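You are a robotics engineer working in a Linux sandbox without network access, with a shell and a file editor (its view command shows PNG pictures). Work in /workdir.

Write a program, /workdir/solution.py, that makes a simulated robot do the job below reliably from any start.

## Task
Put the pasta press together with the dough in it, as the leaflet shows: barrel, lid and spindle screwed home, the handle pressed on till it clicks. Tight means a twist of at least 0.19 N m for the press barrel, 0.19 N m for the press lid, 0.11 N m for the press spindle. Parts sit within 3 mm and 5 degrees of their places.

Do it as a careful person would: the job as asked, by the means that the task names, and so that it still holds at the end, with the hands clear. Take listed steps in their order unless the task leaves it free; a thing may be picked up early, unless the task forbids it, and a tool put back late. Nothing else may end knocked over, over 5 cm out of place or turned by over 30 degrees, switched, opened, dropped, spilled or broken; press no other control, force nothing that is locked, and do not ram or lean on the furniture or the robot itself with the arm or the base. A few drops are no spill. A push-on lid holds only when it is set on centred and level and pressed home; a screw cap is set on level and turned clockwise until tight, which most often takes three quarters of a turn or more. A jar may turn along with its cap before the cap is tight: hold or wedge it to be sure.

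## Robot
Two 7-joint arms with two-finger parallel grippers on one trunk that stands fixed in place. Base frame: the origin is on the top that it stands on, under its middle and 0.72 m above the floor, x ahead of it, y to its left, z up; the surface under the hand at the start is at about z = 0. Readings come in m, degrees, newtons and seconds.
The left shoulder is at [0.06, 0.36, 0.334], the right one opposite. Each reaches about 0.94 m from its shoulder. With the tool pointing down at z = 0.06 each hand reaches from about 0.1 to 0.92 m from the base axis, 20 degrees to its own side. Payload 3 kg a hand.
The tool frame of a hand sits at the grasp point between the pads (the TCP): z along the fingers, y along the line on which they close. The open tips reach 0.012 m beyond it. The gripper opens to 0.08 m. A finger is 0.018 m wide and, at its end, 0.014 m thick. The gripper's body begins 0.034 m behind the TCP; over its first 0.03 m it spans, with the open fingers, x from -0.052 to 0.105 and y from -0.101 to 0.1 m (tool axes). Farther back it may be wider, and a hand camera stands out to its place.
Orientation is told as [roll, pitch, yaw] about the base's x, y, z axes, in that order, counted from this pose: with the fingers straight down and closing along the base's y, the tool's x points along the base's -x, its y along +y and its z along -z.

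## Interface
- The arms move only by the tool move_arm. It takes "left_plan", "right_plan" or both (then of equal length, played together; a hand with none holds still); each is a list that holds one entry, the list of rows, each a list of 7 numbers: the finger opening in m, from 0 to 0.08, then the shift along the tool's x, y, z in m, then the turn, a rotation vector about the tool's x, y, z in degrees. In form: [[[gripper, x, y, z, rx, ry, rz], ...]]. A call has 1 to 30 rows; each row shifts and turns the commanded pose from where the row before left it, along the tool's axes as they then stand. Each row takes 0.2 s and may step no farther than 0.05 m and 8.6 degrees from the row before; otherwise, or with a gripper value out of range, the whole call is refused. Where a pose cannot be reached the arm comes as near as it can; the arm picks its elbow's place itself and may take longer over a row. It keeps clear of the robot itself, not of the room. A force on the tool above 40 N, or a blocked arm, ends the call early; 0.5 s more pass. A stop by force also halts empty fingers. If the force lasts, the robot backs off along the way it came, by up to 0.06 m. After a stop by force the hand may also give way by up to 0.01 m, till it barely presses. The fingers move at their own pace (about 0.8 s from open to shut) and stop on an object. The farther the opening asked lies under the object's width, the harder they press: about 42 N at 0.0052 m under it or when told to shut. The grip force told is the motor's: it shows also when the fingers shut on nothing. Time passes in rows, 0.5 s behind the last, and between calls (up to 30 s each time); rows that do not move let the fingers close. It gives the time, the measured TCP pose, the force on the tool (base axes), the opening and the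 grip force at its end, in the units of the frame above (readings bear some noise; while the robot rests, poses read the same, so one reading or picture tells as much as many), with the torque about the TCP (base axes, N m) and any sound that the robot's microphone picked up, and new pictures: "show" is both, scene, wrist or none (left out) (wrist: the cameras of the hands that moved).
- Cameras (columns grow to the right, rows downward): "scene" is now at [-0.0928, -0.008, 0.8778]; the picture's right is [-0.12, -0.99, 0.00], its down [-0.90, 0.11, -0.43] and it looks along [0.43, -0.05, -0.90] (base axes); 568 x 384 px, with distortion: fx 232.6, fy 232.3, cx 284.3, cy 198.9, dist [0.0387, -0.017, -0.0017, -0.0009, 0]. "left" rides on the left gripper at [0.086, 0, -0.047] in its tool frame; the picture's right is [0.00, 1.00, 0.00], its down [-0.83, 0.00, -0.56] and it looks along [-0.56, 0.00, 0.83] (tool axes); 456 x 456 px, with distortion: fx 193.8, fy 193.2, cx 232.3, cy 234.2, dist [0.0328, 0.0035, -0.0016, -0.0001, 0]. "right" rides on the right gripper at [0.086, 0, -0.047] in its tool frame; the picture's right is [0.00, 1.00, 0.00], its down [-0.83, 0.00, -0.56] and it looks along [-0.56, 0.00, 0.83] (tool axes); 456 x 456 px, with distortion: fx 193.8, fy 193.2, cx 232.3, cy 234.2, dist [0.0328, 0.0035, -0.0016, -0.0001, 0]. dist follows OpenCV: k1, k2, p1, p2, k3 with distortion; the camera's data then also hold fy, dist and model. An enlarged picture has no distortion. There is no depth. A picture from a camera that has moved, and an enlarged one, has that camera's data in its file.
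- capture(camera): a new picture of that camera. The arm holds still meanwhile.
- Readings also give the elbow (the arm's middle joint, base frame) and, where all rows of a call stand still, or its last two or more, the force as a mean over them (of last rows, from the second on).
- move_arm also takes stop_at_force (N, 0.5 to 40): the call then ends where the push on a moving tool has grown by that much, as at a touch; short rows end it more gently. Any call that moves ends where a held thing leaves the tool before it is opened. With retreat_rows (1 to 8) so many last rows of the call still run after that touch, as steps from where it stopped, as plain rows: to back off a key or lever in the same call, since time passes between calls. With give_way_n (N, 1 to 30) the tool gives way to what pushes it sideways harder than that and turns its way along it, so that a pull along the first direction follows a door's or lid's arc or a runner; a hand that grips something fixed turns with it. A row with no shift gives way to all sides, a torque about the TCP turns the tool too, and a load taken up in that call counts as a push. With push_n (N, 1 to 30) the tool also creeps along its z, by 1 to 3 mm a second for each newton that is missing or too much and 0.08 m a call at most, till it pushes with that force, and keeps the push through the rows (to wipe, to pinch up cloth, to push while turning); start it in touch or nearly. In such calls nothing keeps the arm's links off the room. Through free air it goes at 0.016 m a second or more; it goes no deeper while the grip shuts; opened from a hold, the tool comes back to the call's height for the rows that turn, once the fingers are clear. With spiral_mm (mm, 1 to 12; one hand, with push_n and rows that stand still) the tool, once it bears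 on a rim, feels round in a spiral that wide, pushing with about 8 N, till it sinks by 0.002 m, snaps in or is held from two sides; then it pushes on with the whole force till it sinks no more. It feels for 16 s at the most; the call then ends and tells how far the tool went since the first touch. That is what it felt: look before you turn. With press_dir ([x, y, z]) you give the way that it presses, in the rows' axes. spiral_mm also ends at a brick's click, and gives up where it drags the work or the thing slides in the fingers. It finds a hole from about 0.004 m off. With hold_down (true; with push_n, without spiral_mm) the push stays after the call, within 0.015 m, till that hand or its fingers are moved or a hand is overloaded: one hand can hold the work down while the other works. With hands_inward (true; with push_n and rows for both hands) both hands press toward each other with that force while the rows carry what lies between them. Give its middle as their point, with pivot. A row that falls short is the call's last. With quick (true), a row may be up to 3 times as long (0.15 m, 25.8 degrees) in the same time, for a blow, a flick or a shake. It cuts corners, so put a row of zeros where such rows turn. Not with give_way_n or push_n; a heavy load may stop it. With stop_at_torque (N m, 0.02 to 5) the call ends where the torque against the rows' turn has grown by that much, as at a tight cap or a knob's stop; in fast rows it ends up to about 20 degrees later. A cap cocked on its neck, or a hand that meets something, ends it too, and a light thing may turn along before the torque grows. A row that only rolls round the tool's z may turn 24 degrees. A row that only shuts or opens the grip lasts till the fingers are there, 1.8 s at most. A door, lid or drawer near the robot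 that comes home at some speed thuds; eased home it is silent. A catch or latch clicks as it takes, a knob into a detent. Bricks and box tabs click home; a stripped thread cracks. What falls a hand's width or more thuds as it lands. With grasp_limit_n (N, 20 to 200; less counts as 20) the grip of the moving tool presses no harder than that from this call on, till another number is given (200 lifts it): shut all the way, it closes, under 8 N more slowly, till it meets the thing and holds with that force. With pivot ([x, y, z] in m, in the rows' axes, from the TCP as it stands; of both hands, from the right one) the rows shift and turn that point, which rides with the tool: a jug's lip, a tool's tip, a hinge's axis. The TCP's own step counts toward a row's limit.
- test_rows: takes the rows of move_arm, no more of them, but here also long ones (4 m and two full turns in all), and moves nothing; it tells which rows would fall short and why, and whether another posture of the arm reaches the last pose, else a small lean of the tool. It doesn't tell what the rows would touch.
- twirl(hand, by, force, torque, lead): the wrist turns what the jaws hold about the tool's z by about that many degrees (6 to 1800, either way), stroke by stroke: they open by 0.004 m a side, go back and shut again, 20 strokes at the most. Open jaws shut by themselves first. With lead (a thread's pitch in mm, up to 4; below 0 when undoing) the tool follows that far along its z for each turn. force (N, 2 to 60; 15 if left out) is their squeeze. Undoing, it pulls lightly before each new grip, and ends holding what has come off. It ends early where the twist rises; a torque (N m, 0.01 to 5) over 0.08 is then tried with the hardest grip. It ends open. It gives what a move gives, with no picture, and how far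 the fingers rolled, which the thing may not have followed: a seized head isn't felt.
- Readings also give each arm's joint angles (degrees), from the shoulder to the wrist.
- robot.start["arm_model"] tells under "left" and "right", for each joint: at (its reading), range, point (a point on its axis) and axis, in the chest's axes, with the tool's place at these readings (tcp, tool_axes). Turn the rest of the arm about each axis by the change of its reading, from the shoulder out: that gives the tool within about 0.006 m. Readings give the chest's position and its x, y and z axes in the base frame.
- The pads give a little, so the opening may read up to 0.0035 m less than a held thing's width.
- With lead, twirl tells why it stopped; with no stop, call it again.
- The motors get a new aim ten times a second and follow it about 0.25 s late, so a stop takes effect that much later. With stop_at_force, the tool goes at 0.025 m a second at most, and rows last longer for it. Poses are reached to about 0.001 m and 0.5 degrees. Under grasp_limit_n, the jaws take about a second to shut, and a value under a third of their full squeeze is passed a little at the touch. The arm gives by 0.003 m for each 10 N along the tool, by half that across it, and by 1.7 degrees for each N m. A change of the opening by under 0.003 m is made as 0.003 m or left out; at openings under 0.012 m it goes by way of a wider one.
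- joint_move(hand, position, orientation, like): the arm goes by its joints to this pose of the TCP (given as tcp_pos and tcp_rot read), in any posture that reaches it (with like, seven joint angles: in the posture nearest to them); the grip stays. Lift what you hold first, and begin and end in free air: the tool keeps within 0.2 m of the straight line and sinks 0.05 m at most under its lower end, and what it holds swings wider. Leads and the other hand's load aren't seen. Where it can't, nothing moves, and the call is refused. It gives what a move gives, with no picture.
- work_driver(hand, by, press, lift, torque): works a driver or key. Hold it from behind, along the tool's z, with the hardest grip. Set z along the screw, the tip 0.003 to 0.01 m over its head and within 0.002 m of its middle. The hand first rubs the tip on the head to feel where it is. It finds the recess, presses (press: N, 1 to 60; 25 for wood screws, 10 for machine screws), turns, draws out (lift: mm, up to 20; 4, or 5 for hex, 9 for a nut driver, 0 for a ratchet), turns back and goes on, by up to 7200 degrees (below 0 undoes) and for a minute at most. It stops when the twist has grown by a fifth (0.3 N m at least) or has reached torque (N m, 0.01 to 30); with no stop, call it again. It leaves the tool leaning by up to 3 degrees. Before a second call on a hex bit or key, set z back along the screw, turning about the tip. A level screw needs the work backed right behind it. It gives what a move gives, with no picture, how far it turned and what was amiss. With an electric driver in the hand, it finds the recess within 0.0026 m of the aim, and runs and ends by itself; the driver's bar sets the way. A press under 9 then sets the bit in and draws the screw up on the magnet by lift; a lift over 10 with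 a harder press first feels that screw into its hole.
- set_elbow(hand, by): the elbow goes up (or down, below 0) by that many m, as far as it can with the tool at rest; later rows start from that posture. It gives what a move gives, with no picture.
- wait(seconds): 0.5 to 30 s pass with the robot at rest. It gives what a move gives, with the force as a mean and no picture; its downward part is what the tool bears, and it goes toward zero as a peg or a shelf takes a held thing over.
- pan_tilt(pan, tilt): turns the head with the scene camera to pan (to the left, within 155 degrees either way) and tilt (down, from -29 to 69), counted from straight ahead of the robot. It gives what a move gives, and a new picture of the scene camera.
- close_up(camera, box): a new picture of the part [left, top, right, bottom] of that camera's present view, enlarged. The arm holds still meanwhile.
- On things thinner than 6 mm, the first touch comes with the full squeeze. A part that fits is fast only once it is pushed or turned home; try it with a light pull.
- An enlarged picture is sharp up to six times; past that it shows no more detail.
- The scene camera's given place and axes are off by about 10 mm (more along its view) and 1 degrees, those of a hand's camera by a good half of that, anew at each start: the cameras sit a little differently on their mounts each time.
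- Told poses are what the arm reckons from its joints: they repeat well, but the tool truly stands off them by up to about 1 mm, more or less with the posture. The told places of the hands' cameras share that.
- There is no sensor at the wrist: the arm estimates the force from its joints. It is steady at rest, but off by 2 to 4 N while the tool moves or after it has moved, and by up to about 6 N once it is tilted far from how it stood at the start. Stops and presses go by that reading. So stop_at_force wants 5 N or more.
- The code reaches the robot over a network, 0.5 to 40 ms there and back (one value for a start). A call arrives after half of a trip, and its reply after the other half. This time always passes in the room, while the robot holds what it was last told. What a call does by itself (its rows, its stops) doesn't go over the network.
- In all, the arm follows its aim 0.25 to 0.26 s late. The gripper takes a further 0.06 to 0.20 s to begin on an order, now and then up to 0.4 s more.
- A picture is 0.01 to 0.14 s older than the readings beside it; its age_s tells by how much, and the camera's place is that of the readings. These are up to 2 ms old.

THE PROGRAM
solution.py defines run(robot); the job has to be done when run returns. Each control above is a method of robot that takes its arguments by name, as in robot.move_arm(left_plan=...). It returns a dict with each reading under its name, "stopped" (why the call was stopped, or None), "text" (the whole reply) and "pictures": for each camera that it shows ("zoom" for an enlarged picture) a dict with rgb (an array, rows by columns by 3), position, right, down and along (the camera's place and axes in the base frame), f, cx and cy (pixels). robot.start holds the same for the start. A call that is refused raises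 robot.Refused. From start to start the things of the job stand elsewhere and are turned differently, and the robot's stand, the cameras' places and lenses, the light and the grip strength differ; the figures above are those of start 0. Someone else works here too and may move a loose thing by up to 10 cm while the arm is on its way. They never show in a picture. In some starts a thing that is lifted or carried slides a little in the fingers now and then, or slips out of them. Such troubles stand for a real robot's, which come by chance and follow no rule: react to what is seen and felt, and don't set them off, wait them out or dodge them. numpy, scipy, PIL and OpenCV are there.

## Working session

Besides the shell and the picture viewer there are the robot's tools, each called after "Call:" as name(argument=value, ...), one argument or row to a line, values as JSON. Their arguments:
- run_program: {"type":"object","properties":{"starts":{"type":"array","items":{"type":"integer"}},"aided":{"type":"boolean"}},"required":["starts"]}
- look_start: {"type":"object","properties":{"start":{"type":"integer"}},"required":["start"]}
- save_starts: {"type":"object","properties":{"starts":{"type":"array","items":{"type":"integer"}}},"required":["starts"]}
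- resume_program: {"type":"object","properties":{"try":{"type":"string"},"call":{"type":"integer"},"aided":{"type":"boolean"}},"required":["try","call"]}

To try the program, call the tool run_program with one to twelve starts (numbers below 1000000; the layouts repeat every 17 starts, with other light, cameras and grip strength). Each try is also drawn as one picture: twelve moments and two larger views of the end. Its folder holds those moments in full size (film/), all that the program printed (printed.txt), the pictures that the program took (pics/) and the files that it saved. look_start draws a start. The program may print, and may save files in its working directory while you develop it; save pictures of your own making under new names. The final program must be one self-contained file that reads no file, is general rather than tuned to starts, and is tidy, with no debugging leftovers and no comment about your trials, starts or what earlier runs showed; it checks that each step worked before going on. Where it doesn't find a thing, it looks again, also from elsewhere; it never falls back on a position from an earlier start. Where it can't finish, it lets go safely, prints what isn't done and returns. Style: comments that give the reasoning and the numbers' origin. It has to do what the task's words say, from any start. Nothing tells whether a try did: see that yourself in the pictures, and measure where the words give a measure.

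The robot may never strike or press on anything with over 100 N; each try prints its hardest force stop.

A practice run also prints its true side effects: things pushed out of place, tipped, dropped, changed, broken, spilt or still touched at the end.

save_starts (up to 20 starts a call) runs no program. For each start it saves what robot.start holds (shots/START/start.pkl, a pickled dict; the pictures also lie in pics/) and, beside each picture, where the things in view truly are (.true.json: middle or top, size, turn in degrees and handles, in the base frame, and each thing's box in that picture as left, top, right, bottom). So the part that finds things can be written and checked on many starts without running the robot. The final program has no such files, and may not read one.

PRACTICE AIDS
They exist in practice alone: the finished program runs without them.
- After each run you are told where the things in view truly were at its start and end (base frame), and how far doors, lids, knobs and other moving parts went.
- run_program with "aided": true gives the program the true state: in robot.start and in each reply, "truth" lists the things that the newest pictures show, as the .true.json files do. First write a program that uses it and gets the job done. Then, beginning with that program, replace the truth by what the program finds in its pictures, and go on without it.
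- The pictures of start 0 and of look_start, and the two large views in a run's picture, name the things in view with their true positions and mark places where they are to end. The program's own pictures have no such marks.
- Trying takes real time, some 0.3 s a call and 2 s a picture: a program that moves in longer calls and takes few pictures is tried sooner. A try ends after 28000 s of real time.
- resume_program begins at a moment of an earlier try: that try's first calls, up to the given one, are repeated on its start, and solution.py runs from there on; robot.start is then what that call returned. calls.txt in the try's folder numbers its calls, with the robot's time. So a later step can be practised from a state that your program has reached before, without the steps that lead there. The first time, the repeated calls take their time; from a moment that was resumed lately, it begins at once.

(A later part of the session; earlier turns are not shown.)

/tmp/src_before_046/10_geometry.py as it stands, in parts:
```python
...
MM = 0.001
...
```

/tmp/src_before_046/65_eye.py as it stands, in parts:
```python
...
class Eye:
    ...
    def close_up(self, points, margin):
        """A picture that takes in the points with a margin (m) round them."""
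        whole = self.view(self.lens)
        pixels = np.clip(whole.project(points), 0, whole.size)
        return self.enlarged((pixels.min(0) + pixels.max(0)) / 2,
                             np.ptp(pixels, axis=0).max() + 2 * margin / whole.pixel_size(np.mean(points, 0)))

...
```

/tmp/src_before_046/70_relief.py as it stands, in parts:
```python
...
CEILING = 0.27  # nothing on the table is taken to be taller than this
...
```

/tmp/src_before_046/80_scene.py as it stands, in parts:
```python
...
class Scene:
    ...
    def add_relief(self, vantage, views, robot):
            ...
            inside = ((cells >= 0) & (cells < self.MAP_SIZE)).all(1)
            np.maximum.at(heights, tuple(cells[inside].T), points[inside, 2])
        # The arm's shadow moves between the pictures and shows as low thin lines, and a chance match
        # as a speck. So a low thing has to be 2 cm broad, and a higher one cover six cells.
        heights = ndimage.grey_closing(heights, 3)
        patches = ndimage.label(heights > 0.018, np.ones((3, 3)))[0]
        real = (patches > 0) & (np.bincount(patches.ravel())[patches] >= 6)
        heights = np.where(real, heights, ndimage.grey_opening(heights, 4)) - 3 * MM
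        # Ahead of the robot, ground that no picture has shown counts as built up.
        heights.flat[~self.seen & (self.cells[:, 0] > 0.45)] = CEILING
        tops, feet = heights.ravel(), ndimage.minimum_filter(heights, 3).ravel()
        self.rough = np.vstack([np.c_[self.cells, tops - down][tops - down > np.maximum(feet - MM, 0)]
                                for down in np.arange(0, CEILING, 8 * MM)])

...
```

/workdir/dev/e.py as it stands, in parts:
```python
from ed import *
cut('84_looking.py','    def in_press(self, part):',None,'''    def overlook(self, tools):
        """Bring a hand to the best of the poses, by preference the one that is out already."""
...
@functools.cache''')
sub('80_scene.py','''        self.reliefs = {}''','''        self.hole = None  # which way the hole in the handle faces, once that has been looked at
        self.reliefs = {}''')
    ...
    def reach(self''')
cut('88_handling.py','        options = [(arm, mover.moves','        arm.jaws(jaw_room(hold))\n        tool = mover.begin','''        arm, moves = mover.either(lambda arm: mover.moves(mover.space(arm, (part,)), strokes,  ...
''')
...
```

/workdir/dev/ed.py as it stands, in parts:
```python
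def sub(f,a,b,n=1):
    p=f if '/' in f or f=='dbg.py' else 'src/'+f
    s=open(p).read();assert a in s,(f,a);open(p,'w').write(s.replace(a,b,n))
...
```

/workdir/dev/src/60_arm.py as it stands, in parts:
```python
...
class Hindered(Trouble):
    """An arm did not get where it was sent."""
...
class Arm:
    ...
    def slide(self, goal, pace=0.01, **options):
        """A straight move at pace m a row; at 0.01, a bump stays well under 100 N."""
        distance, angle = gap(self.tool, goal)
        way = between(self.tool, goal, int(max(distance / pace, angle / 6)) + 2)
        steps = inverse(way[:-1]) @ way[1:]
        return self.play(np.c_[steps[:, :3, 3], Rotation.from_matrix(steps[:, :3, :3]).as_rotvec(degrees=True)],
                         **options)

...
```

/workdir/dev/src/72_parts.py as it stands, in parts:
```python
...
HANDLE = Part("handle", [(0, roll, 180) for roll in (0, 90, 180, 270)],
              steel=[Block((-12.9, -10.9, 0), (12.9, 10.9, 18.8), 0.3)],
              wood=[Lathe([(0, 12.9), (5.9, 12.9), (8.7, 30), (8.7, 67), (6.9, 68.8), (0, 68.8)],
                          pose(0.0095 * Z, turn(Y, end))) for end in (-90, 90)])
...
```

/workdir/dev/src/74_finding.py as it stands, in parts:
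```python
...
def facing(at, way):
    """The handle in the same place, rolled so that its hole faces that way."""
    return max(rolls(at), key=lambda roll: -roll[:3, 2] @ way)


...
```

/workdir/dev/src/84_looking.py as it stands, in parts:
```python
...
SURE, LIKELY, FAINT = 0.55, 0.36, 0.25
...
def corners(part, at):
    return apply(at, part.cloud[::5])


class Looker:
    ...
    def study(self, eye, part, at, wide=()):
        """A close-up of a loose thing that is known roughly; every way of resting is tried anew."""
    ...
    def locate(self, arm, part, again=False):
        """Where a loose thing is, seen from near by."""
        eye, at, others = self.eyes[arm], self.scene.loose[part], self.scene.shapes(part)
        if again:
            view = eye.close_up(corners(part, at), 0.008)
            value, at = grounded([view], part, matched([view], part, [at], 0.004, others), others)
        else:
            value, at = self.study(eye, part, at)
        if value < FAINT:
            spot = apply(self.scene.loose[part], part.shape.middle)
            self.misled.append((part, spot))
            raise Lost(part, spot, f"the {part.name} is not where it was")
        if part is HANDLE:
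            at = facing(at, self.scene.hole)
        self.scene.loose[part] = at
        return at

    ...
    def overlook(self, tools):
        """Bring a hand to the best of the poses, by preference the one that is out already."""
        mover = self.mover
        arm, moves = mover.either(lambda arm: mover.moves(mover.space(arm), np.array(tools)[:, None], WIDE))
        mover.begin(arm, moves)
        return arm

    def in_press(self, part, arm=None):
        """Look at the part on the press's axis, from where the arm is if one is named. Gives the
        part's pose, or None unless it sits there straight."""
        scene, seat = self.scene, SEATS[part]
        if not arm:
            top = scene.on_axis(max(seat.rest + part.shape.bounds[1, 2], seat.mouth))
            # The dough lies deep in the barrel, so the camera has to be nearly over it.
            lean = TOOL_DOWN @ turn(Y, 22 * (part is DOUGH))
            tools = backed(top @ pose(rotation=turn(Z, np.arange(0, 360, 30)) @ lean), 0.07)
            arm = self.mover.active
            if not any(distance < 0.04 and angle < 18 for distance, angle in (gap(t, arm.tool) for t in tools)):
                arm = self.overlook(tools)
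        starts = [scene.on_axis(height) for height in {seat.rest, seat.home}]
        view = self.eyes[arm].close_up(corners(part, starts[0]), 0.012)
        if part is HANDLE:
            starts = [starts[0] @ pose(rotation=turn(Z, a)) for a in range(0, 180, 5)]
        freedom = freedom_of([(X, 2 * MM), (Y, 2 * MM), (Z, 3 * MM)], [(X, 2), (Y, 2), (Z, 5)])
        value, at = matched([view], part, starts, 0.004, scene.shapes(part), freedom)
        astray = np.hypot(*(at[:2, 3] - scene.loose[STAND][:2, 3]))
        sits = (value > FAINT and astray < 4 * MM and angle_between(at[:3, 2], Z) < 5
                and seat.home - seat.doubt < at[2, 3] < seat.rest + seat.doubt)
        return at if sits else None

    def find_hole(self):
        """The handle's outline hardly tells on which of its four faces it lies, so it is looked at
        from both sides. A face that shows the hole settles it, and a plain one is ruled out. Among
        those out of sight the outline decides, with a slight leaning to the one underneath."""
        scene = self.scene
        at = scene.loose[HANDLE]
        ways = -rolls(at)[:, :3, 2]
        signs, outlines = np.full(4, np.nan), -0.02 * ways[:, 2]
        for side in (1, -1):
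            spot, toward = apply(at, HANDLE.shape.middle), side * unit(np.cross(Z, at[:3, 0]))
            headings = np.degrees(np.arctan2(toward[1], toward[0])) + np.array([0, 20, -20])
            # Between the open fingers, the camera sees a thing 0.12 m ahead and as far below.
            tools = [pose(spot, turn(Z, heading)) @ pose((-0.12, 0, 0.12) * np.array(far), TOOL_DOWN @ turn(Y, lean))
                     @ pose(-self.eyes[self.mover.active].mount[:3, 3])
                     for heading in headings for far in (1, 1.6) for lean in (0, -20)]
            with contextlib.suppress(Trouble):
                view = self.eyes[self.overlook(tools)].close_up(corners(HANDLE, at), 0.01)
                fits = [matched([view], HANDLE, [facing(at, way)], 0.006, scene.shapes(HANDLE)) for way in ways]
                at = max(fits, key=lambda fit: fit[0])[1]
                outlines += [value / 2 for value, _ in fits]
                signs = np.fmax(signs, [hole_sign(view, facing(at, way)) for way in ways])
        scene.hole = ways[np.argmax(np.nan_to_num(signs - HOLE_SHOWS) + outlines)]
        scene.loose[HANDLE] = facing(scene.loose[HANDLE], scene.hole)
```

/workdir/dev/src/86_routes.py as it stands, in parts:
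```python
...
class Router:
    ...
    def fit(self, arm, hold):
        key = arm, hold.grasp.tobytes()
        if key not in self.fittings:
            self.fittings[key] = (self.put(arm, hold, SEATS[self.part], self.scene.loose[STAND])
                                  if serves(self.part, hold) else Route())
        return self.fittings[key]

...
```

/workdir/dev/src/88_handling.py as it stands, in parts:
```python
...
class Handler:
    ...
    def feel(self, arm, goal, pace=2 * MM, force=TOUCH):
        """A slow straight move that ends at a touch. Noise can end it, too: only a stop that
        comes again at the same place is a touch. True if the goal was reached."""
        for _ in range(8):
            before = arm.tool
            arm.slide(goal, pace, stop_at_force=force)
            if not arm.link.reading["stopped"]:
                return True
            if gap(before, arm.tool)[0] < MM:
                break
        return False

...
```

```bash
cd /workdir/dev; cat > /tmp/p1.py <<'E'
from ed import *
sub('80_scene.py','''        # Ahead of the robot, ground that no picture has shown counts as built up.
        heights.flat[~self.seen & (self.cells[:, 0] > 0.45)] = CEILING
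''','''        # Ahead of the robot, ground that no picture has shown counts as built up. So does the table's
        # back, behind the leaflets: a long edge such as a sill looks alike all along, and shows only in patches.
        heights.flat[self.cells[:, 0] > np.where(self.seen, 0.7, 0.45)] = CEILING
''')
sub('88_handling.py','''            arm.slide(goal, pace, stop_at_force=force)
            if not arm.link.reading["stopped"]:
''','''            stopped = arm.slide(goal, pace, stop_at_force=force)
            if stopped and "blocked" in stopped:
                raise Hindered(f"the {arm.side} arm was stopped: {stopped}")
            if not arm.link.reading["stopped"]:
''')
sub('84_looking.py','''astray < 4 * MM and''','''astray < seat.doubt + MM and''')
sub('84_looking.py','''        if part is HANDLE:
            at = facing(at, self.scene.hole)
        self.scene.loose''','''        if part is HANDLE and self.scene.hole is not None:
            at = facing(at, self.scene.hole)
        self.scene.loose''')
E
PYTHONPATH=. python3 /tmp/p1.py; cat src/76_holds.py; cat src/74_finding.py
```

```text
# ------------------------------------------------- ways to hold each part

class Hold(NamedTuple):
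    grasp: np.ndarray  # the tool's pose in the part's frame
    width: float
    cost: float = 0.0  # set against the merit of the postures that it allows


class Held(NamedTuple):
    part: Part
    hold: Hold


def across(width, *rows):
    """Holds across a round part, from rows of (height on its axis, tilt from its top, how far the
    TCP stays short of the axis, cost), in mm and degrees. A tilted hold comes in two: with the
    camera toward the part's foot, where it sees best what that meets, and away from it."""
    return [Hold(pose(height * MM * Z, turn(Y, sign * tilt) @ TOOL_DOWN) @ pose(-short * MM * Z), width * MM,
                 cost + 0.4 * (sign > 0))
            for height, tilt, short, cost in rows for sign in ((-1, 1) if tilt % 180 else (-1,))]


def along_handle(width, x, tilts, cost):
    """Holds across the handle at x mm from its middle, from all four sides."""
    return [Hold(pose((x * MM, 0, 0.0095), turn(X, roll) @ turn(Y, tilt) @ TOOL_DOWN) @ pose(-0.0045 * Z),
                 (width[roll % 180 // 90]) * MM, cost + abs(tilt) / 100)
            for roll in (0, 90, 180, 270) for tilt in tilts]


# The pads span -5 to 12 mm along the tool and the palm begins at -34: the heights keep the tips
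# off the table and the part off the palm.
HOLDS = {
    DIE: across(37.9, (17.5, 0, 0, 0), (12, 25, 4, 0.2), (11, 45, 6, 0.4), (11, 65, 5, 0.5), (8, 90, 3, 0.5)),
    BARREL: across(46.8, (82, 0, 0, 0), (79, 35, 2, 0.1), (78, 45, 2, 0.05), (75, 55, 3, 0), (71, 65, 4, 0.1),
                   (62, 78, 4, 0.3), (45, 90, 3, 0.6)) + across(54, (10, 180, 0, 0.3), (7, 135, 3, 0.5)),
    DOUGH: across(34.8, (46, 0, 0, 0), (42, 25, 3, 0.1), (38, 45, 3, 0.1), (37, 60, 3, 0.3), (34, 75, 3, 0.4),
                  (25, 90, 3, 0.4)),
    PISTON: across(15.8, (26, 0, 0, 0), (24, 25, 4.5, 0.3), (23.5, 45, 7, 0.5), (21, 90, 0, 0.5))
    + across(38.2, (14.5, 0, 0, 0.3), (10, 25, 6, 0.4), (9, 45, 8, 0.4), (6, 90, 4, 0.5), (3, 135, 6, 0.5), (0, 180, 0, 0.3)),
    LID: across(55.4, (16, 0, 0, 0), (12, 25, 4, 0.3), (11, 45, 6, 0.5), (9, 90, 3, 0.5), (7, 135, 6, 0.5), (5, 180, 0, 0.3))
    + across(26, (32, 0, 0, 0.4)),
    SPINDLE: across(25.7, (78, 0, 0, 0), (75.5, 40, 5, 0.1), (75.5, 52, 4.5, 0), (75.5, 65, 4, 0.05), (75.5, 78, 4, 0.1))
    + across(12, (35, 90, 5.5, 0.5), (25, 125, 8, 0.6)),
    HANDLE: along_handle((21.8, 18.8), 0, (0, -20, 20), 0) + along_handle((17.4, 17.4), 55, (0, 35), 0.5)
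    + along_handle((17.4, 17.4), -55, (0, -35), 0.5),
}
# For tight places. The last of the spindle's pinches the faces of its collar, with the tips 1.2 mm over the shank.
SPARE_HOLDS = {
    BARREL: across(46.8, (82, 20, 1, 0.4), (84, 62, 4, 0.4), (84, 80, 4, 0.5), (50, 80, 2, 0.5), (30, 80, 2, 0.6),
                   (30, 105, 3, 0.8)) + across(54, (7, 80, 4, 0.7), (7, 110, 4, 0.8), (8, 158, 2, 0.6)),
    DOUGH: across(34.8, (40, 60, 3, 0.3), (38, 82, 3, 0.4), (28, 82, 3, 0.4)),
    SPINDLE: across(25.7, (76, 90, 4, 0.2), (76, 110, 4, 0.5))
    + across(12, (55, 65, 6.5, 0.5), (55, 90, 5.5, 0.4), (35, 70, 6.5, 0.6), (12, 90, 5.5, 0.8), (12, 120, 7.5, 0.8))
    + [Hold(pose(0.076 * Z, turn(Y, 90) @ turn(Z, half) @ TOOL_DOWN) @ pose(-0.0192 * Z), 0.0119, 1.0) for half in (90, 270)],
    HANDLE: along_handle((17.4, 17.4), 38, (0, 20), 0.5) + along_handle((17.4, 17.4), -38, (0, -20), 0.5),
}
STAND_OFF, HOVER, LIFT = 0.07, 0.025, 0.04  # before a grasp, over a seat, after a grasp or letting go
CLEARANCE = 0.016  # the jaws open this much wider than what they take or let go


def ends(part, at):
    """The die and the dough are the same either way up."""
    return [at, at @ pose(2 * part.shape.middle, turn(X, 180))][:1 + (part in (DIE, DOUGH))]


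def alike(part, at, step=15):
    """The poses that are the same as this one, as far as holding the part goes. For a round
    part that lies, these have y level or nearly so: the jaws close along it."""
    if part is HANDLE:
        return [at, at @ pose(rotation=turn(Z, 180))]
    found = []
    for end in ends(part, at):
        axis = end[:3, 2]
        if abs(axis[2]) > 0.9:
            sides = turn(Z, np.arange(0, 360, step)) @ Y
        else:
            sides = turn(axis, np.add.outer((0, 180), 0.8 * np.arange(-45, 46, step)).ravel()) @ np.cross(Z, axis)
        for x in unit(np.cross(sides, axis)):
            found.append(pose(end[:3, 3], np.array([x, np.cross(axis, x), axis]).T))
    return found


def lowest_finger(tool, opening):
    """The height of the fingers' lowest point; the tips' corners stand out of their balls."""
    tips = grid((-0.009, 0.009), np.array([-1, 1]) * (opening / 2 + 0.014), [TIP])
    balls = np.vstack([hand_balls(opening)[len(PALM_BALLS):], np.c_[tips, np.zeros(4)]])
    return (apply(tool, balls[:, :3])[..., 2] - balls[:, 3]).min(-1)


def off_table(tools, opening):
    """Raised until the tips clear the table by more than the 1 mm that a tool may stand off its told place."""
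    return shifted(tools, np.maximum(1.5 * MM - lowest_finger(tools, opening), 0)[..., None] * Z)


def backed(tool, by):
    return tool @ pose(-by * Z)


class Seat(NamedTuple):
    """Where a part is put, upright, on the axis of its base (the stand, the holder or a spot
    on the table). Heights are those of the part's foot."""
    mouth: float  # where it begins to enter
    rest: float  # where it rests when let go
    home: float  # where it ends, screwed or pressed
    guide: Optional[Part] = None  # what it is aimed by
    inside: float = 0.0  # how deep it has to be in a bore that the fingers cannot enter
    lead: float = 0.0  # mm a turn
    twist: float = 0.0  # N m that count as tight
    doubt: float = 0.003  # how far off a picture may tell its height there

    @property
    def turns(self):
        return (self.rest - self.home) / (self.lead * MM)


# In the leaflet's order.
SEATS = {
    DIE: Seat(0.110, 0.1021, 0.1021, SOCKET, inside=0.002),
    BARREL: Seat(0.118, 0.106, 0.100, LAID_DIE, lead=2, twist=0.19),
    DOUGH: Seat(0.195, 0.118, 0.118, BARREL, inside=0.015, doubt=0.006),
    PISTON: Seat(0.195, 0.168, 0.168, BARREL, inside=0.008),
    LID: Seat(0.195, 0.189, 0.183, BARREL, lead=2, twist=0.19),
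    SPINDLE: Seat(0.217, 0.210, 0.194, LID, lead=4, twist=0.11, doubt=0.007),
    HANDLE: Seat(0.2878, 0.277, 0.276, SQUARE),
}
OWNER = {SOCKET: STAND, LAID_DIE: STAND, SQUARE: SPINDLE}  # guides that are only a piece of a thing
IN_HOLDER = Seat(0.036, 0.005, 0.005, HOLDER, inside=0.02)
ON_SPOT = Seat(0.0, 0.0, 0.0)


def release_height(seat, hold):
    """How low the part's foot is brought before it is let go, or None where the hold does not allow it."""
    if not seat.inside:
        return seat.rest
    depth = min(lowest_finger(hold.grasp, hold.width) - 1.5 * MM, seat.mouth - seat.rest, 0.032)
    return seat.mouth - depth if depth >= seat.inside else None


def steep(sight):
    """Does a camera look down on a rim enough (20 degrees) to tell its distance?"""
    return unit(sight)[2] > 0.34


def lookout(part, hold, seat):
    """The nearest pose, from that over the seat, at which the hand's camera sees the seat's guide
    past the fingers and the part. A hand that lies low has to nod for that."""
    over = shifted(hold.grasp, (seat.mouth + HOVER) * Z)
    top = seat.guide.shape.bounds[1, 2]
    rim = seat.guide.cloud[seat.guide.cloud[:, 2] > top - 0.013] + (seat.mouth - top) * Z
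    rim = np.vstack([rim, rim * [1.4, 1.4, 1]])  # an outline shows only against what is round it
    hand, nod, tried = hand_shape(hold.width), np.sign(-over[2, 0]), []
    tries = grid((0, 20, 40), (0, 0.035, 0.06), (0.03, 0.06, 0, -0.03), (0, 0.03, 0.06))
    for pitch, aside, back, up in tries[np.argsort(tries[:, 0] / 500 + np.linalg.norm(tries[:, 1:] - [0, 0.03, 0], axis=1))]:
        tool = shifted(over @ pose((0, aside, -back), turn(Y, nod * pitch)), up * Z)
        if apply(tool @ inverse(hold.grasp), part.cloud)[:, 2].min() < seat.mouth + HOVER - 2 * MM:
            continue
        points = apply(inverse(tool), rim)
        seen = ((unit(points - CAMERA) @ CAMERA_AXIS > 0.68) & ~hand.hides(points, CAMERA)
                & ~part.shape.hides(apply(hold.grasp, points), apply(hold.grasp, CAMERA)))
        tried.append((seen.mean() * (1 if steep(apply(tool, CAMERA) - seat.mouth * Z) else 0.3), tool))
        if tried[-1][0] > 0.85:
            break
    return inverse(over) @ max(tried, key=lambda t: t[0])[1]


def serves(part, hold):
    """Can the part go into the press in this hold? The spindle has to be turned and the handle
    pressed without letting go, so these are held from straight above."""
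    tilt, aside = angle_between(hold.grasp[:3, 2], -Z), np.hypot(*hold.grasp[:2, 3])
    if part is SPINDLE:
        return tilt < 3 and aside < 2 * MM
    if part is HANDLE:
        return tilt < 25 and aside < 8 * MM
    return tilt < 85 and release_height(SEATS[part], hold) is not None
# ------------------------------------------------------------ finding a part

CELL = 3 * MM  # of the view from above in which parts are looked for
LOOSE = freedom_of([(X, 8 * MM), (Y, 8 * MM), (Z, 6 * MM)], [(X, 4), (Y, 4), (Z, 10)])
ON_TABLE = freedom_of([(X, 4 * MM), (Y, 4 * MM), (Z, 0.4 * MM)], [(X, 0.5), (Y, 0.5), (Z, 5)])


def likeness(view, part, at, others=()):
    """How far a part at this pose fills its outline with its own colours, less how far they
    spill over it."""
    corners = view.project(apply(at, grid(*part.shape.bounds.T)))
    low, high = np.clip([corners.min(0) - 8, corners.max(0) + 8], 0, view.size - 1)
    step = max(np.sqrt(np.prod(high - low) / 2500), 1)
    pixels = grid(*[np.arange(a, b + step, step) for a, b in zip(low, high)])
    pixels = pixels.reshape(-1, len(np.arange(low[1], high[1] + step, step)), 2)
    rays = view.rays(pixels.reshape(-1, 2))
    distance = np.linalg.norm(apply(at, part.shape.middle) - view.eye)
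    behind = apply(inverse(at), view.eye + (distance + part.shape.reach) * rays)
    free = in_sight(view, view.eye + distance * rays, others).reshape(pixels.shape[:2])
    colour, *minor = sorted(part.coats, key=lambda c: c == "steel")
    covers = {c: shape.hides(behind, apply(inverse(at), view.eye)).reshape(free.shape) for c, shape in part.coats.items()}
    body = np.any(list(covers.values()), 0)
    halo = ndimage.binary_dilation(body, iterations=4) & ~ndimage.binary_dilation(body, iterations=2) & free
    if (body & free).sum() < 0.25 * body.sum() + 5 or not halo.any():
        return 0.0
    painted = np.max([covers[c] * sampled(view.paint(c), pixels) for c in covers], 0)
    fills = [painted[cover & free].mean() for cover in covers.values() if (cover & free).any()]
    return float(min(fills) - 0.7 * sampled(view.paint(colour), pixels[halo]).mean())


def guesses(view, part, rest, yaws, centre, radius, floor):
    """Likely poses of a part in one way of resting: each colour's picture is laid onto the level
    of the solids that bear it, and compared with their plan view. Gives lists of like poses."""
    half = int(part.shape.reach / CELL) + 5
    cells = np.arange(-int(radius / CELL) - half, int(radius / CELL) + half + 1) * CELL
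    ground = grid(centre[0] + cells, centre[1] + cells, [floor])
    scores = np.zeros((len(yaws), len(cells), len(cells)), np.float32)
    for colour, shape in part.coats.items():
        cloud = apply(rest, shape.cloud(CELL))
        level = ground + np.percentile(cloud[:, 2], 70) * Z
        above = np.where(in_sight(view, level), sampled(view.paint(colour), view.project(level)), 0.1)
        above = above.reshape(scores.shape[1:]).astype(np.float32)
        for score, yaw in zip(scores, yaws):
            plan = np.zeros((2 * half + 1,) * 2, np.uint8)
            plan[tuple((cloud @ turn(Z, yaw).T / CELL + half + 0.5).astype(int).T[:2])] = 1
            plan = cv2.morphologyEx(plan, cv2.MORPH_CLOSE, np.ones((2, 2)), anchor=(0, 0))
            halo = cv2.dilate(plan, np.ones((9, 9))) - cv2.dilate(plan, np.ones((5, 5)))
            fill, spill = (cv2.filter2D(above, -1, k / k.sum()) for k in (plan, halo))
            # The root makes a little spill count, as at the ends of a rim that only looks like a rod.
            score += (fill - (colour != "steel") * 0.6 * np.sqrt(np.maximum(spill, 0))) / len(part.coats)
    best = np.pad(scores.max(0)[half:-half, half:-half], half)
    peaks = np.flatnonzero((best == ndimage.maximum_filter(best, 15)) & (best > 0.2))
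    found = []
    for peak in peaks[np.argsort(-best.flat[peaks])][:6]:
        row, column = np.unravel_index(peak, best.shape)
        window = scores[:, max(row - 5, 0):row + 6, max(column - 5, 0):column + 6]
        poses = []
        for i in np.flatnonzero(window.max((1, 2)) > best.flat[peak] - 0.1):
            a, b = np.unravel_index(window[i].argmax(), window.shape[1:])
            spot = ground[(max(row - 5, 0) + a) * len(cells) + max(column - 5, 0) + b]
            poses.append(pose(spot, turn(Z, yaws[i])) @ rest)
        found.append((best.flat[peak], poses))
    return found


def ribbing(view, at):
    """How much of the light's change along the spindle's shank has the thread's pitch of 4 mm."""
    along = np.arange(6, 64, 0.5) * MM
    toward = unit(apply(inverse(at), view.eye) * [1, 1, 0])
    lines = np.array([0.0055 * turn(Z, a) @ toward for a in range(-45, 46, 15)])[:, None] + along[:, None] * Z
    light = view.colours(view.project(apply(at, lines.reshape(-1, 3))))[:, 1].reshape(len(lines), -1)
    light -= ndimage.uniform_filter1d(light, 24)
    waves = np.exp(2j * np.pi * along[:, None] / (np.linspace(3.8, 4.2, 9) * MM))
    return float((np.abs(light @ waves) ** 2).sum(0).max() * 2 / len(along) / ((light ** 2).sum() + 9 * light.size))


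def by_ridges(view, at, freedom, others):
    """The plain rod's fit can end a ridge short or long, which puts it 4 % off in distance. So the
    ridged shape is tried nearer and farther, with its head in the same place in the picture."""
    ray = apply(at, 0.076 * Z) - view.eye
    starts = pose(np.vstack([np.zeros(2), grid(np.linspace(-0.06, 0.06, 25), np.linspace(-MM, MM, 5))]) @ [ray, at[:3, 2]]) @ at
    apart = []
    for start in starts[np.argsort(-outline_scores(view, RIDGED, starts, 0.4 * MM, others, 300))]:
        if len(apart) < 3 and all(np.linalg.norm((start - other)[:3, 3]) > 2 * MM for other in apart):
            apart.append(start)
    return max((refine([view], RIDGED, start, freedom, 0.8 * MM, others) for start in apart), key=lambda fit: fit[1])


def by_square(view, at, hinge, freedom):
    """Seen from its head's end, the spindle shows little but the square, whose edges then have to
    tell how it has swivelled about the hinge. Of fits that are as good, the one nearest to what was known wins."""
    head, fits = apply(at, 0.082 * Z), []
    for swivel in range(-16, 17, 4):
        spins = pose(head, turn(hinge, swivel)) @ pose(-head) @ at @ pose(rotation=turn(Z, np.arange(0, 90, 6)))
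        start = max(spins, key=lambda spin: outline_scores(view, SQUARE.shape, spin[None], 0.6 * MM)[0])
        found, share = refine([view], SQUARED, start, np.vstack([freedom, freedom_of(turns=[(start[:3, 2], 5)])]), 1.5 * MM)
        fits.append((share - 0.005 * angle_between(found[:3, 2], at[:3, 2]),
                     pose(found[:3, 3], aligning(at[:3, 2], found[:3, 2]) @ at[:3, :3])))
    return max(fits, key=lambda fit: fit[0])


def rolls(at):
    """The handle in the same place, with each of its four faces down in turn."""
    return at @ pose(HANDLE.shape.middle, turn(X, np.arange(0, 360, 90))) @ pose(-HANDLE.shape.middle)


def facing(at, way):
    """The handle in the same place, rolled so that its hole faces that way."""
    return max(rolls(at), key=lambda roll: -roll[:3, 2] @ way)


def hole_sign(view, at):
    """How plainly the face that would bear the handle's hole shows one; NaN where it is turned away."""
    if unit(view.eye - at[:3, 3]) @ -at[:3, 2] < 0.4:
        return np.nan
    aside = np.arange(-2, 2.1, 0.5) * MM
    return float(outline_scores(view, HOLE, at @ pose(grid(aside, aside, [0])), 0.4 * MM).max())


def worth(view, part, at, share, others):
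    """How well a pose accounts for a picture; about 0.5 and more for the true one. Edges count by
    their length, less the fifth that chance bears out, so that a way of resting does not win
    by having few of them to show."""
    middle = apply(at, part.shape.middle)
    usual = pose(middle, part.rests[0][0][:3, :3]) @ pose(-part.shape.middle)
    length, usual = ((0.4 + 0.6 * part.shape.edges(apply(inverse(p), view.eye), 2 * MM)[2]).sum() for p in (at, usual))
    value = ((share - 0.2) * min(length / usual, 1.2) + likeness(view, part, at, others)) / 2
    if part is SPINDLE and view.pixel_size(middle) < 1.2 * MM and at[2, 2] < 0.7:
        value += 0.5 * min(ribbing(view, at), 0.4) - 0.1
    lowest = apply(at, part.cloud)[:, 2].min()
    return value - 15 * max(-lowest - 3 * MM, 0)  # nothing sinks into the table


def matched(views, part, poses, radius, others=(), freedom=LOOSE, keep=2):
    """The best fit that starts from one of the poses, as (worth, pose). Each is tried up to
    radius aside, along the first two rows of freedom."""
    view = views[-1]
    slack = max(radius / 7, view.pixel_size(apply(poses[0], part.shape.middle)))
    aside = np.arange(-int(radius / slack), int(radius / slack) + 1) * slack
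    aside = pose(np.vstack([np.zeros(2), grid(aside, aside)]) @ unit(freedom[:2, :3]))
    tried = [(outline_scores(view, part.shape, aside @ at, slack, others), at) for at in poses]
    tried.sort(key=lambda t: -t[0].max())
    fits = [refine(views, part.shape, aside[s.argmax()] @ at, freedom, 3 * slack, others) for s, at in tried[:keep]]
    value, at = max(((worth(view, part, at, share, others), at) for at, share in fits), key=lambda f: f[0])
    if part is SPINDLE and value > 0.12 and view.pixel_size(at[:3, 3]) < 0.35 * MM:
        at, share = by_ridges(view, at, freedom, others)
        value = max(value, share - 0.1)
    return value, at


def search(views, part, centre, radius, others=(), floor=0.0):
    """Every likely place of a part round a spot, as (worth, pose), the best first."""
    likely = [g for rest, yaws in part.rests for g in guesses(views[-1], part, rest, yaws, centre, radius, floor)]
    likely = [poses for score, poses in likely if score > max(s for s, _ in likely) - 0.3]
    return sorted((matched(views, part, poses, 0.01, others) for poses in likely), key=lambda f: -f[0])


def grounded(views, part, fit, others=()):
    """One picture tells a thing's distance poorly. Where it all but rests on the table, it is
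    fitted again as doing so, unless the picture speaks against that."""
    value, at = fit
    middle, eye = apply(at, part.shape.middle), views[-1].eye
    rest = max((rest for rest, _ in part.rests), key=lambda rest: rest[2, :3] @ at[2, :3] if part is HANDLE
               else -abs(np.arccos(rest[2, 2]) - np.arccos(np.clip(at[2, 2], -1, 1))))
    # The part's own direction that points up at rest; a round part may have rolled.
    up = rest[2, :3] if part is HANDLE else np.r_[np.hypot(*rest[2, :2]) * unit(at[2, :2]), rest[2, 2]]
    height = apply(rest, part.shape.middle)[2]
    # How the handle has rolled shows only on its small block, so that is not trusted.
    slant = abs(90 - angle_between(at[:3, 0], Z)) if part is HANDLE else angle_between(up, at[2, :3])
    if slant > 6 or abs(middle[2] - height) > 0.03 * np.linalg.norm(eye - middle):
        return fit
    spot = middle + (eye - middle) * (height - middle[2]) / (eye - middle)[2]
    level = pose(spot, aligning(at[:3, :3] @ up, Z) @ at[:3, :3]) @ pose(-part.shape.middle)
    again = matched(views, part, [level], 2 * MM, others, ON_TABLE)
    return again if again[0] > value - 0.06 else fit
```

```bash
cd /workdir/dev; cat > /tmp/p2.py <<'E'
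from ed import *
sub('84_looking.py','''        if part is HANDLE and self.scene.hole is not None:
''','''        if part is HANDLE:
''')
sub('84_looking.py','''                view = self.eyes[self.overlook(tools)].close_up(corners(HANDLE, at), 0.01)
''','''                eye = self.eyes[self.overlook(tools)]
                at = max([(LIKELY, at), self.study(eye, HANDLE, at)], key=lambda fit: fit[0])[1]
                view = eye.close_up(corners(HANDLE, at), 0.01)
''')
E
PYTHONPATH=. python3 /tmp/p2.py; ./build.sh dbg.py; cat src/10_geometry.py src/20_kinematics.py src/40_camera.py
```

```text
import contextlib
import functools
import itertools
import re
from typing import NamedTuple, Optional

import cv2
import numpy as np
from scipy import ndimage
from scipy.spatial import cKDTree
from scipy.spatial.transform import Rotation

# ---------------------------------------------------------------- geometry
# Lengths are in m, angles in degrees; a pose is a 4 x 4 matrix.

MM = 0.001
X, Y, Z = np.eye(3)
TOOL_DOWN = np.diag([-1.0, 1.0, -1.0])  # the tool's axes at roll, pitch, yaw = 0


def unit(v):
    return v / np.maximum(np.linalg.norm(v, axis=-1, keepdims=True), 1e-12)


def turn(axis, degrees):
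    """Rotation matrix about an axis; an array of angles gives an array of matrices."""
    angle = np.radians(np.asarray(degrees, float))[..., None, None]
    k = np.cross(np.eye(3), axis)
    return np.eye(3) + np.sin(angle) * k + (1 - np.cos(angle)) * (k @ k)


def pose(position=(0, 0, 0), rotation=np.eye(3)):
    position, rotation = np.asarray(position, float), np.asarray(rotation, float)
    out = np.zeros(np.broadcast_shapes(position.shape[:-1], rotation.shape[:-2]) + (4, 4))
    out[..., :3, :3], out[..., :3, 3], out[..., 3, 3] = rotation, position, 1
    return out


def inverse(frame):
    return np.linalg.inv(frame)


def apply(frame, points):
    return np.asarray(points) @ np.swapaxes(frame[..., :3, :3], -1, -2) + (
        frame[:3, 3] if frame.ndim == 2 else frame[..., None, :3, 3])


def shifted(frame, by):
    """The pose moved by a vector in base axes."""
    return pose(by) @ frame


def nudge(six):
    """Small motion from a shift (m) and a rotation vector (radians)."""
    return pose(six[:3], Rotation.from_rotvec(six[3:6]).as_matrix())


def angle_between(a, b):
    return np.degrees(np.arccos(np.clip(unit(a) @ unit(b), -1, 1)))


def gap(a, b):
    """Distance and angle between two poses."""
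    spin = Rotation.from_matrix(a[:3, :3].T @ b[:3, :3]).magnitude()
    return np.linalg.norm(a[:3, 3] - b[:3, 3]), np.degrees(spin)


def aligning(a, b):
    """The smallest rotation that takes direction a to direction b."""
    axis = np.cross(a, b)
    if np.linalg.norm(axis) < 1e-9:
        axis = np.cross(a, X if abs(a[0]) < 0.9 else Y)
    return turn(unit(axis), angle_between(a, b))


def between(a, b, count):
    """Poses along the straight way from a to b, both included."""
    share = np.linspace(0, 1, count)[:, None]
    spin = Rotation.from_matrix(a[:3, :3].T @ b[:3, :3]).as_rotvec()
    return pose(a[:3, 3] + share * (b[:3, 3] - a[:3, 3]),
                a[:3, :3] @ Rotation.from_rotvec(share * spin).as_matrix())


def grid(*axes):
    return np.stack(np.meshgrid(*axes, indexing="ij"), -1).reshape(-1, len(axes))


# -------------------------------------------------------------- kinematics
# The chain is robot.start["arm_model"] wound back to a straight, upright arm
# (joint 6 reads 180 there), in m from the shoulder. The left arm's roll joints
# count the other way round.

SHOULDER = {"left": np.array([0.06, 0.36, 0.334]), "right": np.array([0.06, -0.36, 0.334])}
SENSE = {"left": np.array([-1, 1, -1, 1, -1, 1, -1]), "right": np.ones(7)}
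STRAIGHT = np.array([0, 0, 0, 0, 0, 180, 0])
JOINT_LOW = np.array([-164, -99, -164, 6, -164, -33, -209])
JOINT_HIGH = np.array([164, 99, 164, 169, 164, 179, 119])  # the elbow's range ends early, where the forearm nears the upper arm
ELBOW, WRIST, TCP = np.array([[0.0825, 0, 0.316], [0, 0, 0.7], [0.088, 0, 0.493]])
JOINT_AXES = (Z, Y, Z, Y, Z, Y, -Z)
JOINT_POINTS = (np.zeros(3),) * 3 + (ELBOW, WRIST, WRIST, TCP)


def link_frames(side, joints):
    """Frames of the base and the seven links for rows of joint readings: (8, n, 4, 4)."""
    angles = (np.atleast_2d(joints) - STRAIGHT) * SENSE[side]
    frames = [pose(np.tile(SHOULDER[side], (len(angles), 1)))]
    for axis, point, angle in zip(JOINT_AXES, JOINT_POINTS, angles.T):
        rotation = turn(axis, angle)
        frames.append(frames[-1] @ pose(point - rotation @ point, rotation))
    return np.array(frames)


def tool_poses(side, joints):
    return link_frames(side, joints)[7] @ pose(TCP, TOOL_DOWN)


def postures(side, tools, roll):
    """Inverse kinematics in closed form. The seventh joint's reading (roll, one for each
    tool pose) settles the arm's spare freedom; two wrist and two shoulder branches remain.
    Gives (n, 4, 7) readings, NaN where a branch does not exist or passes a joint's range."""
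    def times(matrices, vectors):
        return np.einsum("...ij,...j->...i", matrices, vectors)

    def bearing(v):
        return np.degrees(np.arctan2(v[..., 0], v[..., 2]))

    def arccos(c):
        return np.degrees(np.arccos(np.where(np.abs(c) <= 1, c, np.nan)))

    def heading(v):
        return np.degrees(np.arctan2(v[..., 1], v[..., 0]))

    q7 = roll * SENSE[side][6]
    link6 = tools[:, :3, :3] @ TOOL_DOWN @ turn(Z, q7)
    wrist = tools[:, :3, 3] - SHOULDER[side] + link6 @ (WRIST - TCP)
    forearm = WRIST - ELBOW
    a, b = np.linalg.norm(ELBOW), np.linalg.norm(forearm)
    q4 = bearing(ELBOW) - bearing(forearm) + arccos(((wrist ** 2).sum(1) - a * a - b * b) / (2 * a * b))
    in_link4 = turn(Y, -q4) @ ELBOW + forearm
    in_link6 = times(np.swapaxes(link6, 1, 2), wrist)
    spread = arccos(in_link4[:, 2] / np.hypot(in_link6[:, 0], in_link6[:, 2]))
    branches = []
    for q6 in (spread - bearing(in_link6), -spread - bearing(in_link6)):
        q5 = heading(in_link4) - heading(times(turn(Y, q6), in_link6))
        link3 = link6 @ turn(Y, -q6) @ turn(Z, -q5) @ turn(Y, -q4)
        q1, q2 = heading(link3[:, :, 2]), arccos(link3[:, 2, 2] * (1 - 1e-12))
        q3 = 180 - heading(link3[:, 2, :])
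        branches += [[q1, q2, q3, q4, q5, q6, q7], [q1 + 180, -q2, q3 + 180, q4, q5, q6, q7]]
    joints = np.transpose(branches, (2, 0, 1)) * SENSE[side] + STRAIGHT
    joints = (joints - JOINT_LOW) % 360 + JOINT_LOW
    joints[~(joints <= JOINT_HIGH).all(-1)] = np.nan
    return joints


def joint_room(joints):
    """Degrees left to the nearest end of a joint's range."""
    return np.minimum(joints - JOINT_LOW, JOINT_HIGH - joints).min(-1)


# ------------------------------------------------------------------- cameras

# In the plane of View.chroma, with the grey table at the origin: hue and how far it may be off
# (degrees), least and greatest distance from grey.
COLOURS = {"green": (140, 30, 0.16, 2), "brass": (71, 10, 0.62, 3), "bronze": (52, 9, 0.55, 2),
           "dough": (78, 14, 0.2, 0.7), "blue": (226, 25, 0.25, 3), "wood": (34, 12, 0.2, 0.8),
           "steel": (0, 360, -1, 0.2), "thread": (0, 360, -1, 0.18)}


class View:
    """A picture with its camera's pose (x right, y down, z along the view) and lens, and the
    robot's own parts that stand in it, as (shape, pose)."""

    def __init__(self, picture, camera, own=(), cast=(0, 0)):
        self.rgb = np.asarray(picture["rgb"])
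        self.camera, self.own, self.cast = camera, own, cast
        self.f = np.array([picture["f"], picture.get("fy", picture["f"])])
        self.centre = np.array([picture["cx"], picture["cy"]])
        self.dist = np.array(picture.get("dist", np.zeros(5)))
        self.size = np.array(self.rgb.shape[1::-1])
        self.eye = camera[:3, 3]
        self.kept = {}

    def project(self, points):
        """Pixels of points in the base frame, by OpenCV's lens model; far off for what lies behind."""
        local = (np.asarray(points) - self.eye) @ self.camera[:3, :3]
        flat = local[..., :2] / np.maximum(local[..., 2:], 1e-4)
        if self.dist.any():
            k1, k2, p1, p2, k3 = self.dist
            x, y = flat[..., 0], flat[..., 1]
            square = np.minimum(x * x + y * y, 3)  # the polynomial folds back outside the picture
            flat = (flat * (1 + square * (k1 + square * (k2 + square * k3)))[..., None]
                    + np.stack([2 * p1 * x * y + p2 * (square + 2 * x * x),
                                2 * p2 * x * y + p1 * (square + 2 * y * y)], -1) * (square < 3)[..., None])
        return np.clip(flat * self.f + self.centre, -1e4, 1e4)

    def rays(self, pixels):
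        """Directions in which the pixels look, in the base frame."""
        flat = cv2.undistortPoints(((pixels - self.centre) / self.f)[:, None], np.eye(3), self.dist)[:, 0]
        return unit(np.c_[flat, np.ones(len(flat))]) @ self.camera[:3, :3].T

    def shows(self, pixels, border=2):
        return ((pixels >= border) & (pixels <= self.size - 1 - border)).all(-1)

    def pixel_size(self, point):
        """Metres that one pixel covers at a point."""
        return max((point - self.eye) @ self.camera[:3, 2], 0.02) / self.f[0]

    def smoothed(self, blur):
        blur = round(blur * 2) / 2 if blur > 1 else 0.7
        if blur not in self.kept:
            self.kept[blur] = cv2.GaussianBlur(self.rgb.astype(np.float32), (0, 0), blur)
        return self.kept[blur]

    def colours(self, pixels, blur=0.7):
        """Colours at pixel positions, from the picture smoothed by blur pixels."""
        return sampled(self.smoothed(blur), pixels)

    def edge_field(self, slack):
        """At each pixel, how much of an edge lies within slack pixels (0 to 1), times the cosine
        and sine of twice its direction: light on dark and dark on light then count alike."""
        slack = max(round(slack * 2) / 2, 1)
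        if ("edges", slack) not in self.kept:
            blur = max(0.7, slack / 2)
            gx, gy = (cv2.Sobel(self.smoothed(blur), -1, *d) / 8 for d in ((1, 0), (0, 1)))
            doubled = np.dstack([(gx * gx - gy * gy).mean(2), (2 * gx * gy).mean(2)])
            strength = np.sqrt((gx * gx + gy * gy).mean(2))
            field = doubled * (saturated(3 * max(blur, 1) * strength / edge_step(self.smoothed(blur)))
                               / (strength ** 2 + 1e-6))[..., None]
            self.kept["edges", slack] = cv2.GaussianBlur(field, (0, 0), slack / 2)
        return self.kept["edges", slack]

    def chroma(self, blur):
        """Logarithms of red to green and of green to blue: they do not change with the light's strength."""
        return -np.diff(np.log(self.smoothed(blur) + 3), axis=-1)

    def paint(self, colour):
        """How much each pixel looks like a colour of COLOURS, from 0 to 1."""
        if colour not in self.kept:
            a, b = np.moveaxis(self.chroma(0.7) - np.float32(self.cast), -1, 0)
            hue, spread, least, most = COLOURS[colour]
            off = np.abs((np.degrees(np.arctan2(b, a)) - hue + 180) % 360 - 180)
            depth = np.hypot(a, b)
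            like = ramp(spread - off, 6) * ramp(depth - least, 0.1) * ramp(most - depth, 0.1)
            if colour == "thread":  # grey as the table is, but it glints where the table is plain
                light = np.log(self.smoothed(0.7)[..., 1] + 10)
                blur = np.clip(0.003 / self.pixel_size(self.eye * [1, 1, 0]), 1.3, 12)
                swing = cv2.GaussianBlur(np.abs(light - cv2.GaussianBlur(light, (0, 0), blur)), (0, 0), blur / 2)
                like = like * ramp(swing - 0.05, 0.06)
            if colour in ("brass", "bronze"):  # where metal mirrors the lamp, its colour is burnt out
                like = np.maximum(like, 0.6 * ramp(self.smoothed(0.7)[..., 0] - 235, 20))
            self.kept[colour] = like.astype(np.float32)
        return self.kept[colour]


def edge_step(colours):
    """A step of so many grey levels counts as half an edge; the top's marbling stays under it."""
    return 4.5 + 0.07 * colours.mean(-1)


def ramp(value, width):
    return np.clip(0.5 + value / width, 0, 1)


def sampled(image, pixels):
    flat = np.asarray(pixels, np.float32).reshape(-1, 2)
    rows = np.resize(flat, (len(flat) // 1000 + 1, 1000, 2))  # remap wants a picture of modest width
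    found = cv2.remap(image, rows, None, cv2.INTER_LINEAR, borderMode=cv2.BORDER_REPLICATE)
    return found.reshape((-1,) + image.shape[2:])[:len(flat)].reshape(np.shape(pixels)[:-1] + image.shape[2:])


def saturated(strength):
    return strength ** 2 / (1 + strength ** 2)


def told_camera(picture):
    axes = np.array([picture["right"], picture["down"], picture["along"]]).T
    return pose(picture["position"], Rotation.from_matrix(axes).as_matrix())


def told_tool(reading, side):
    rotation = Rotation.from_euler("xyz", reading[side + "_tcp_rot"], degrees=True).as_matrix()
    return pose(reading[side + "_tcp_pos"], rotation @ TOOL_DOWN)
```

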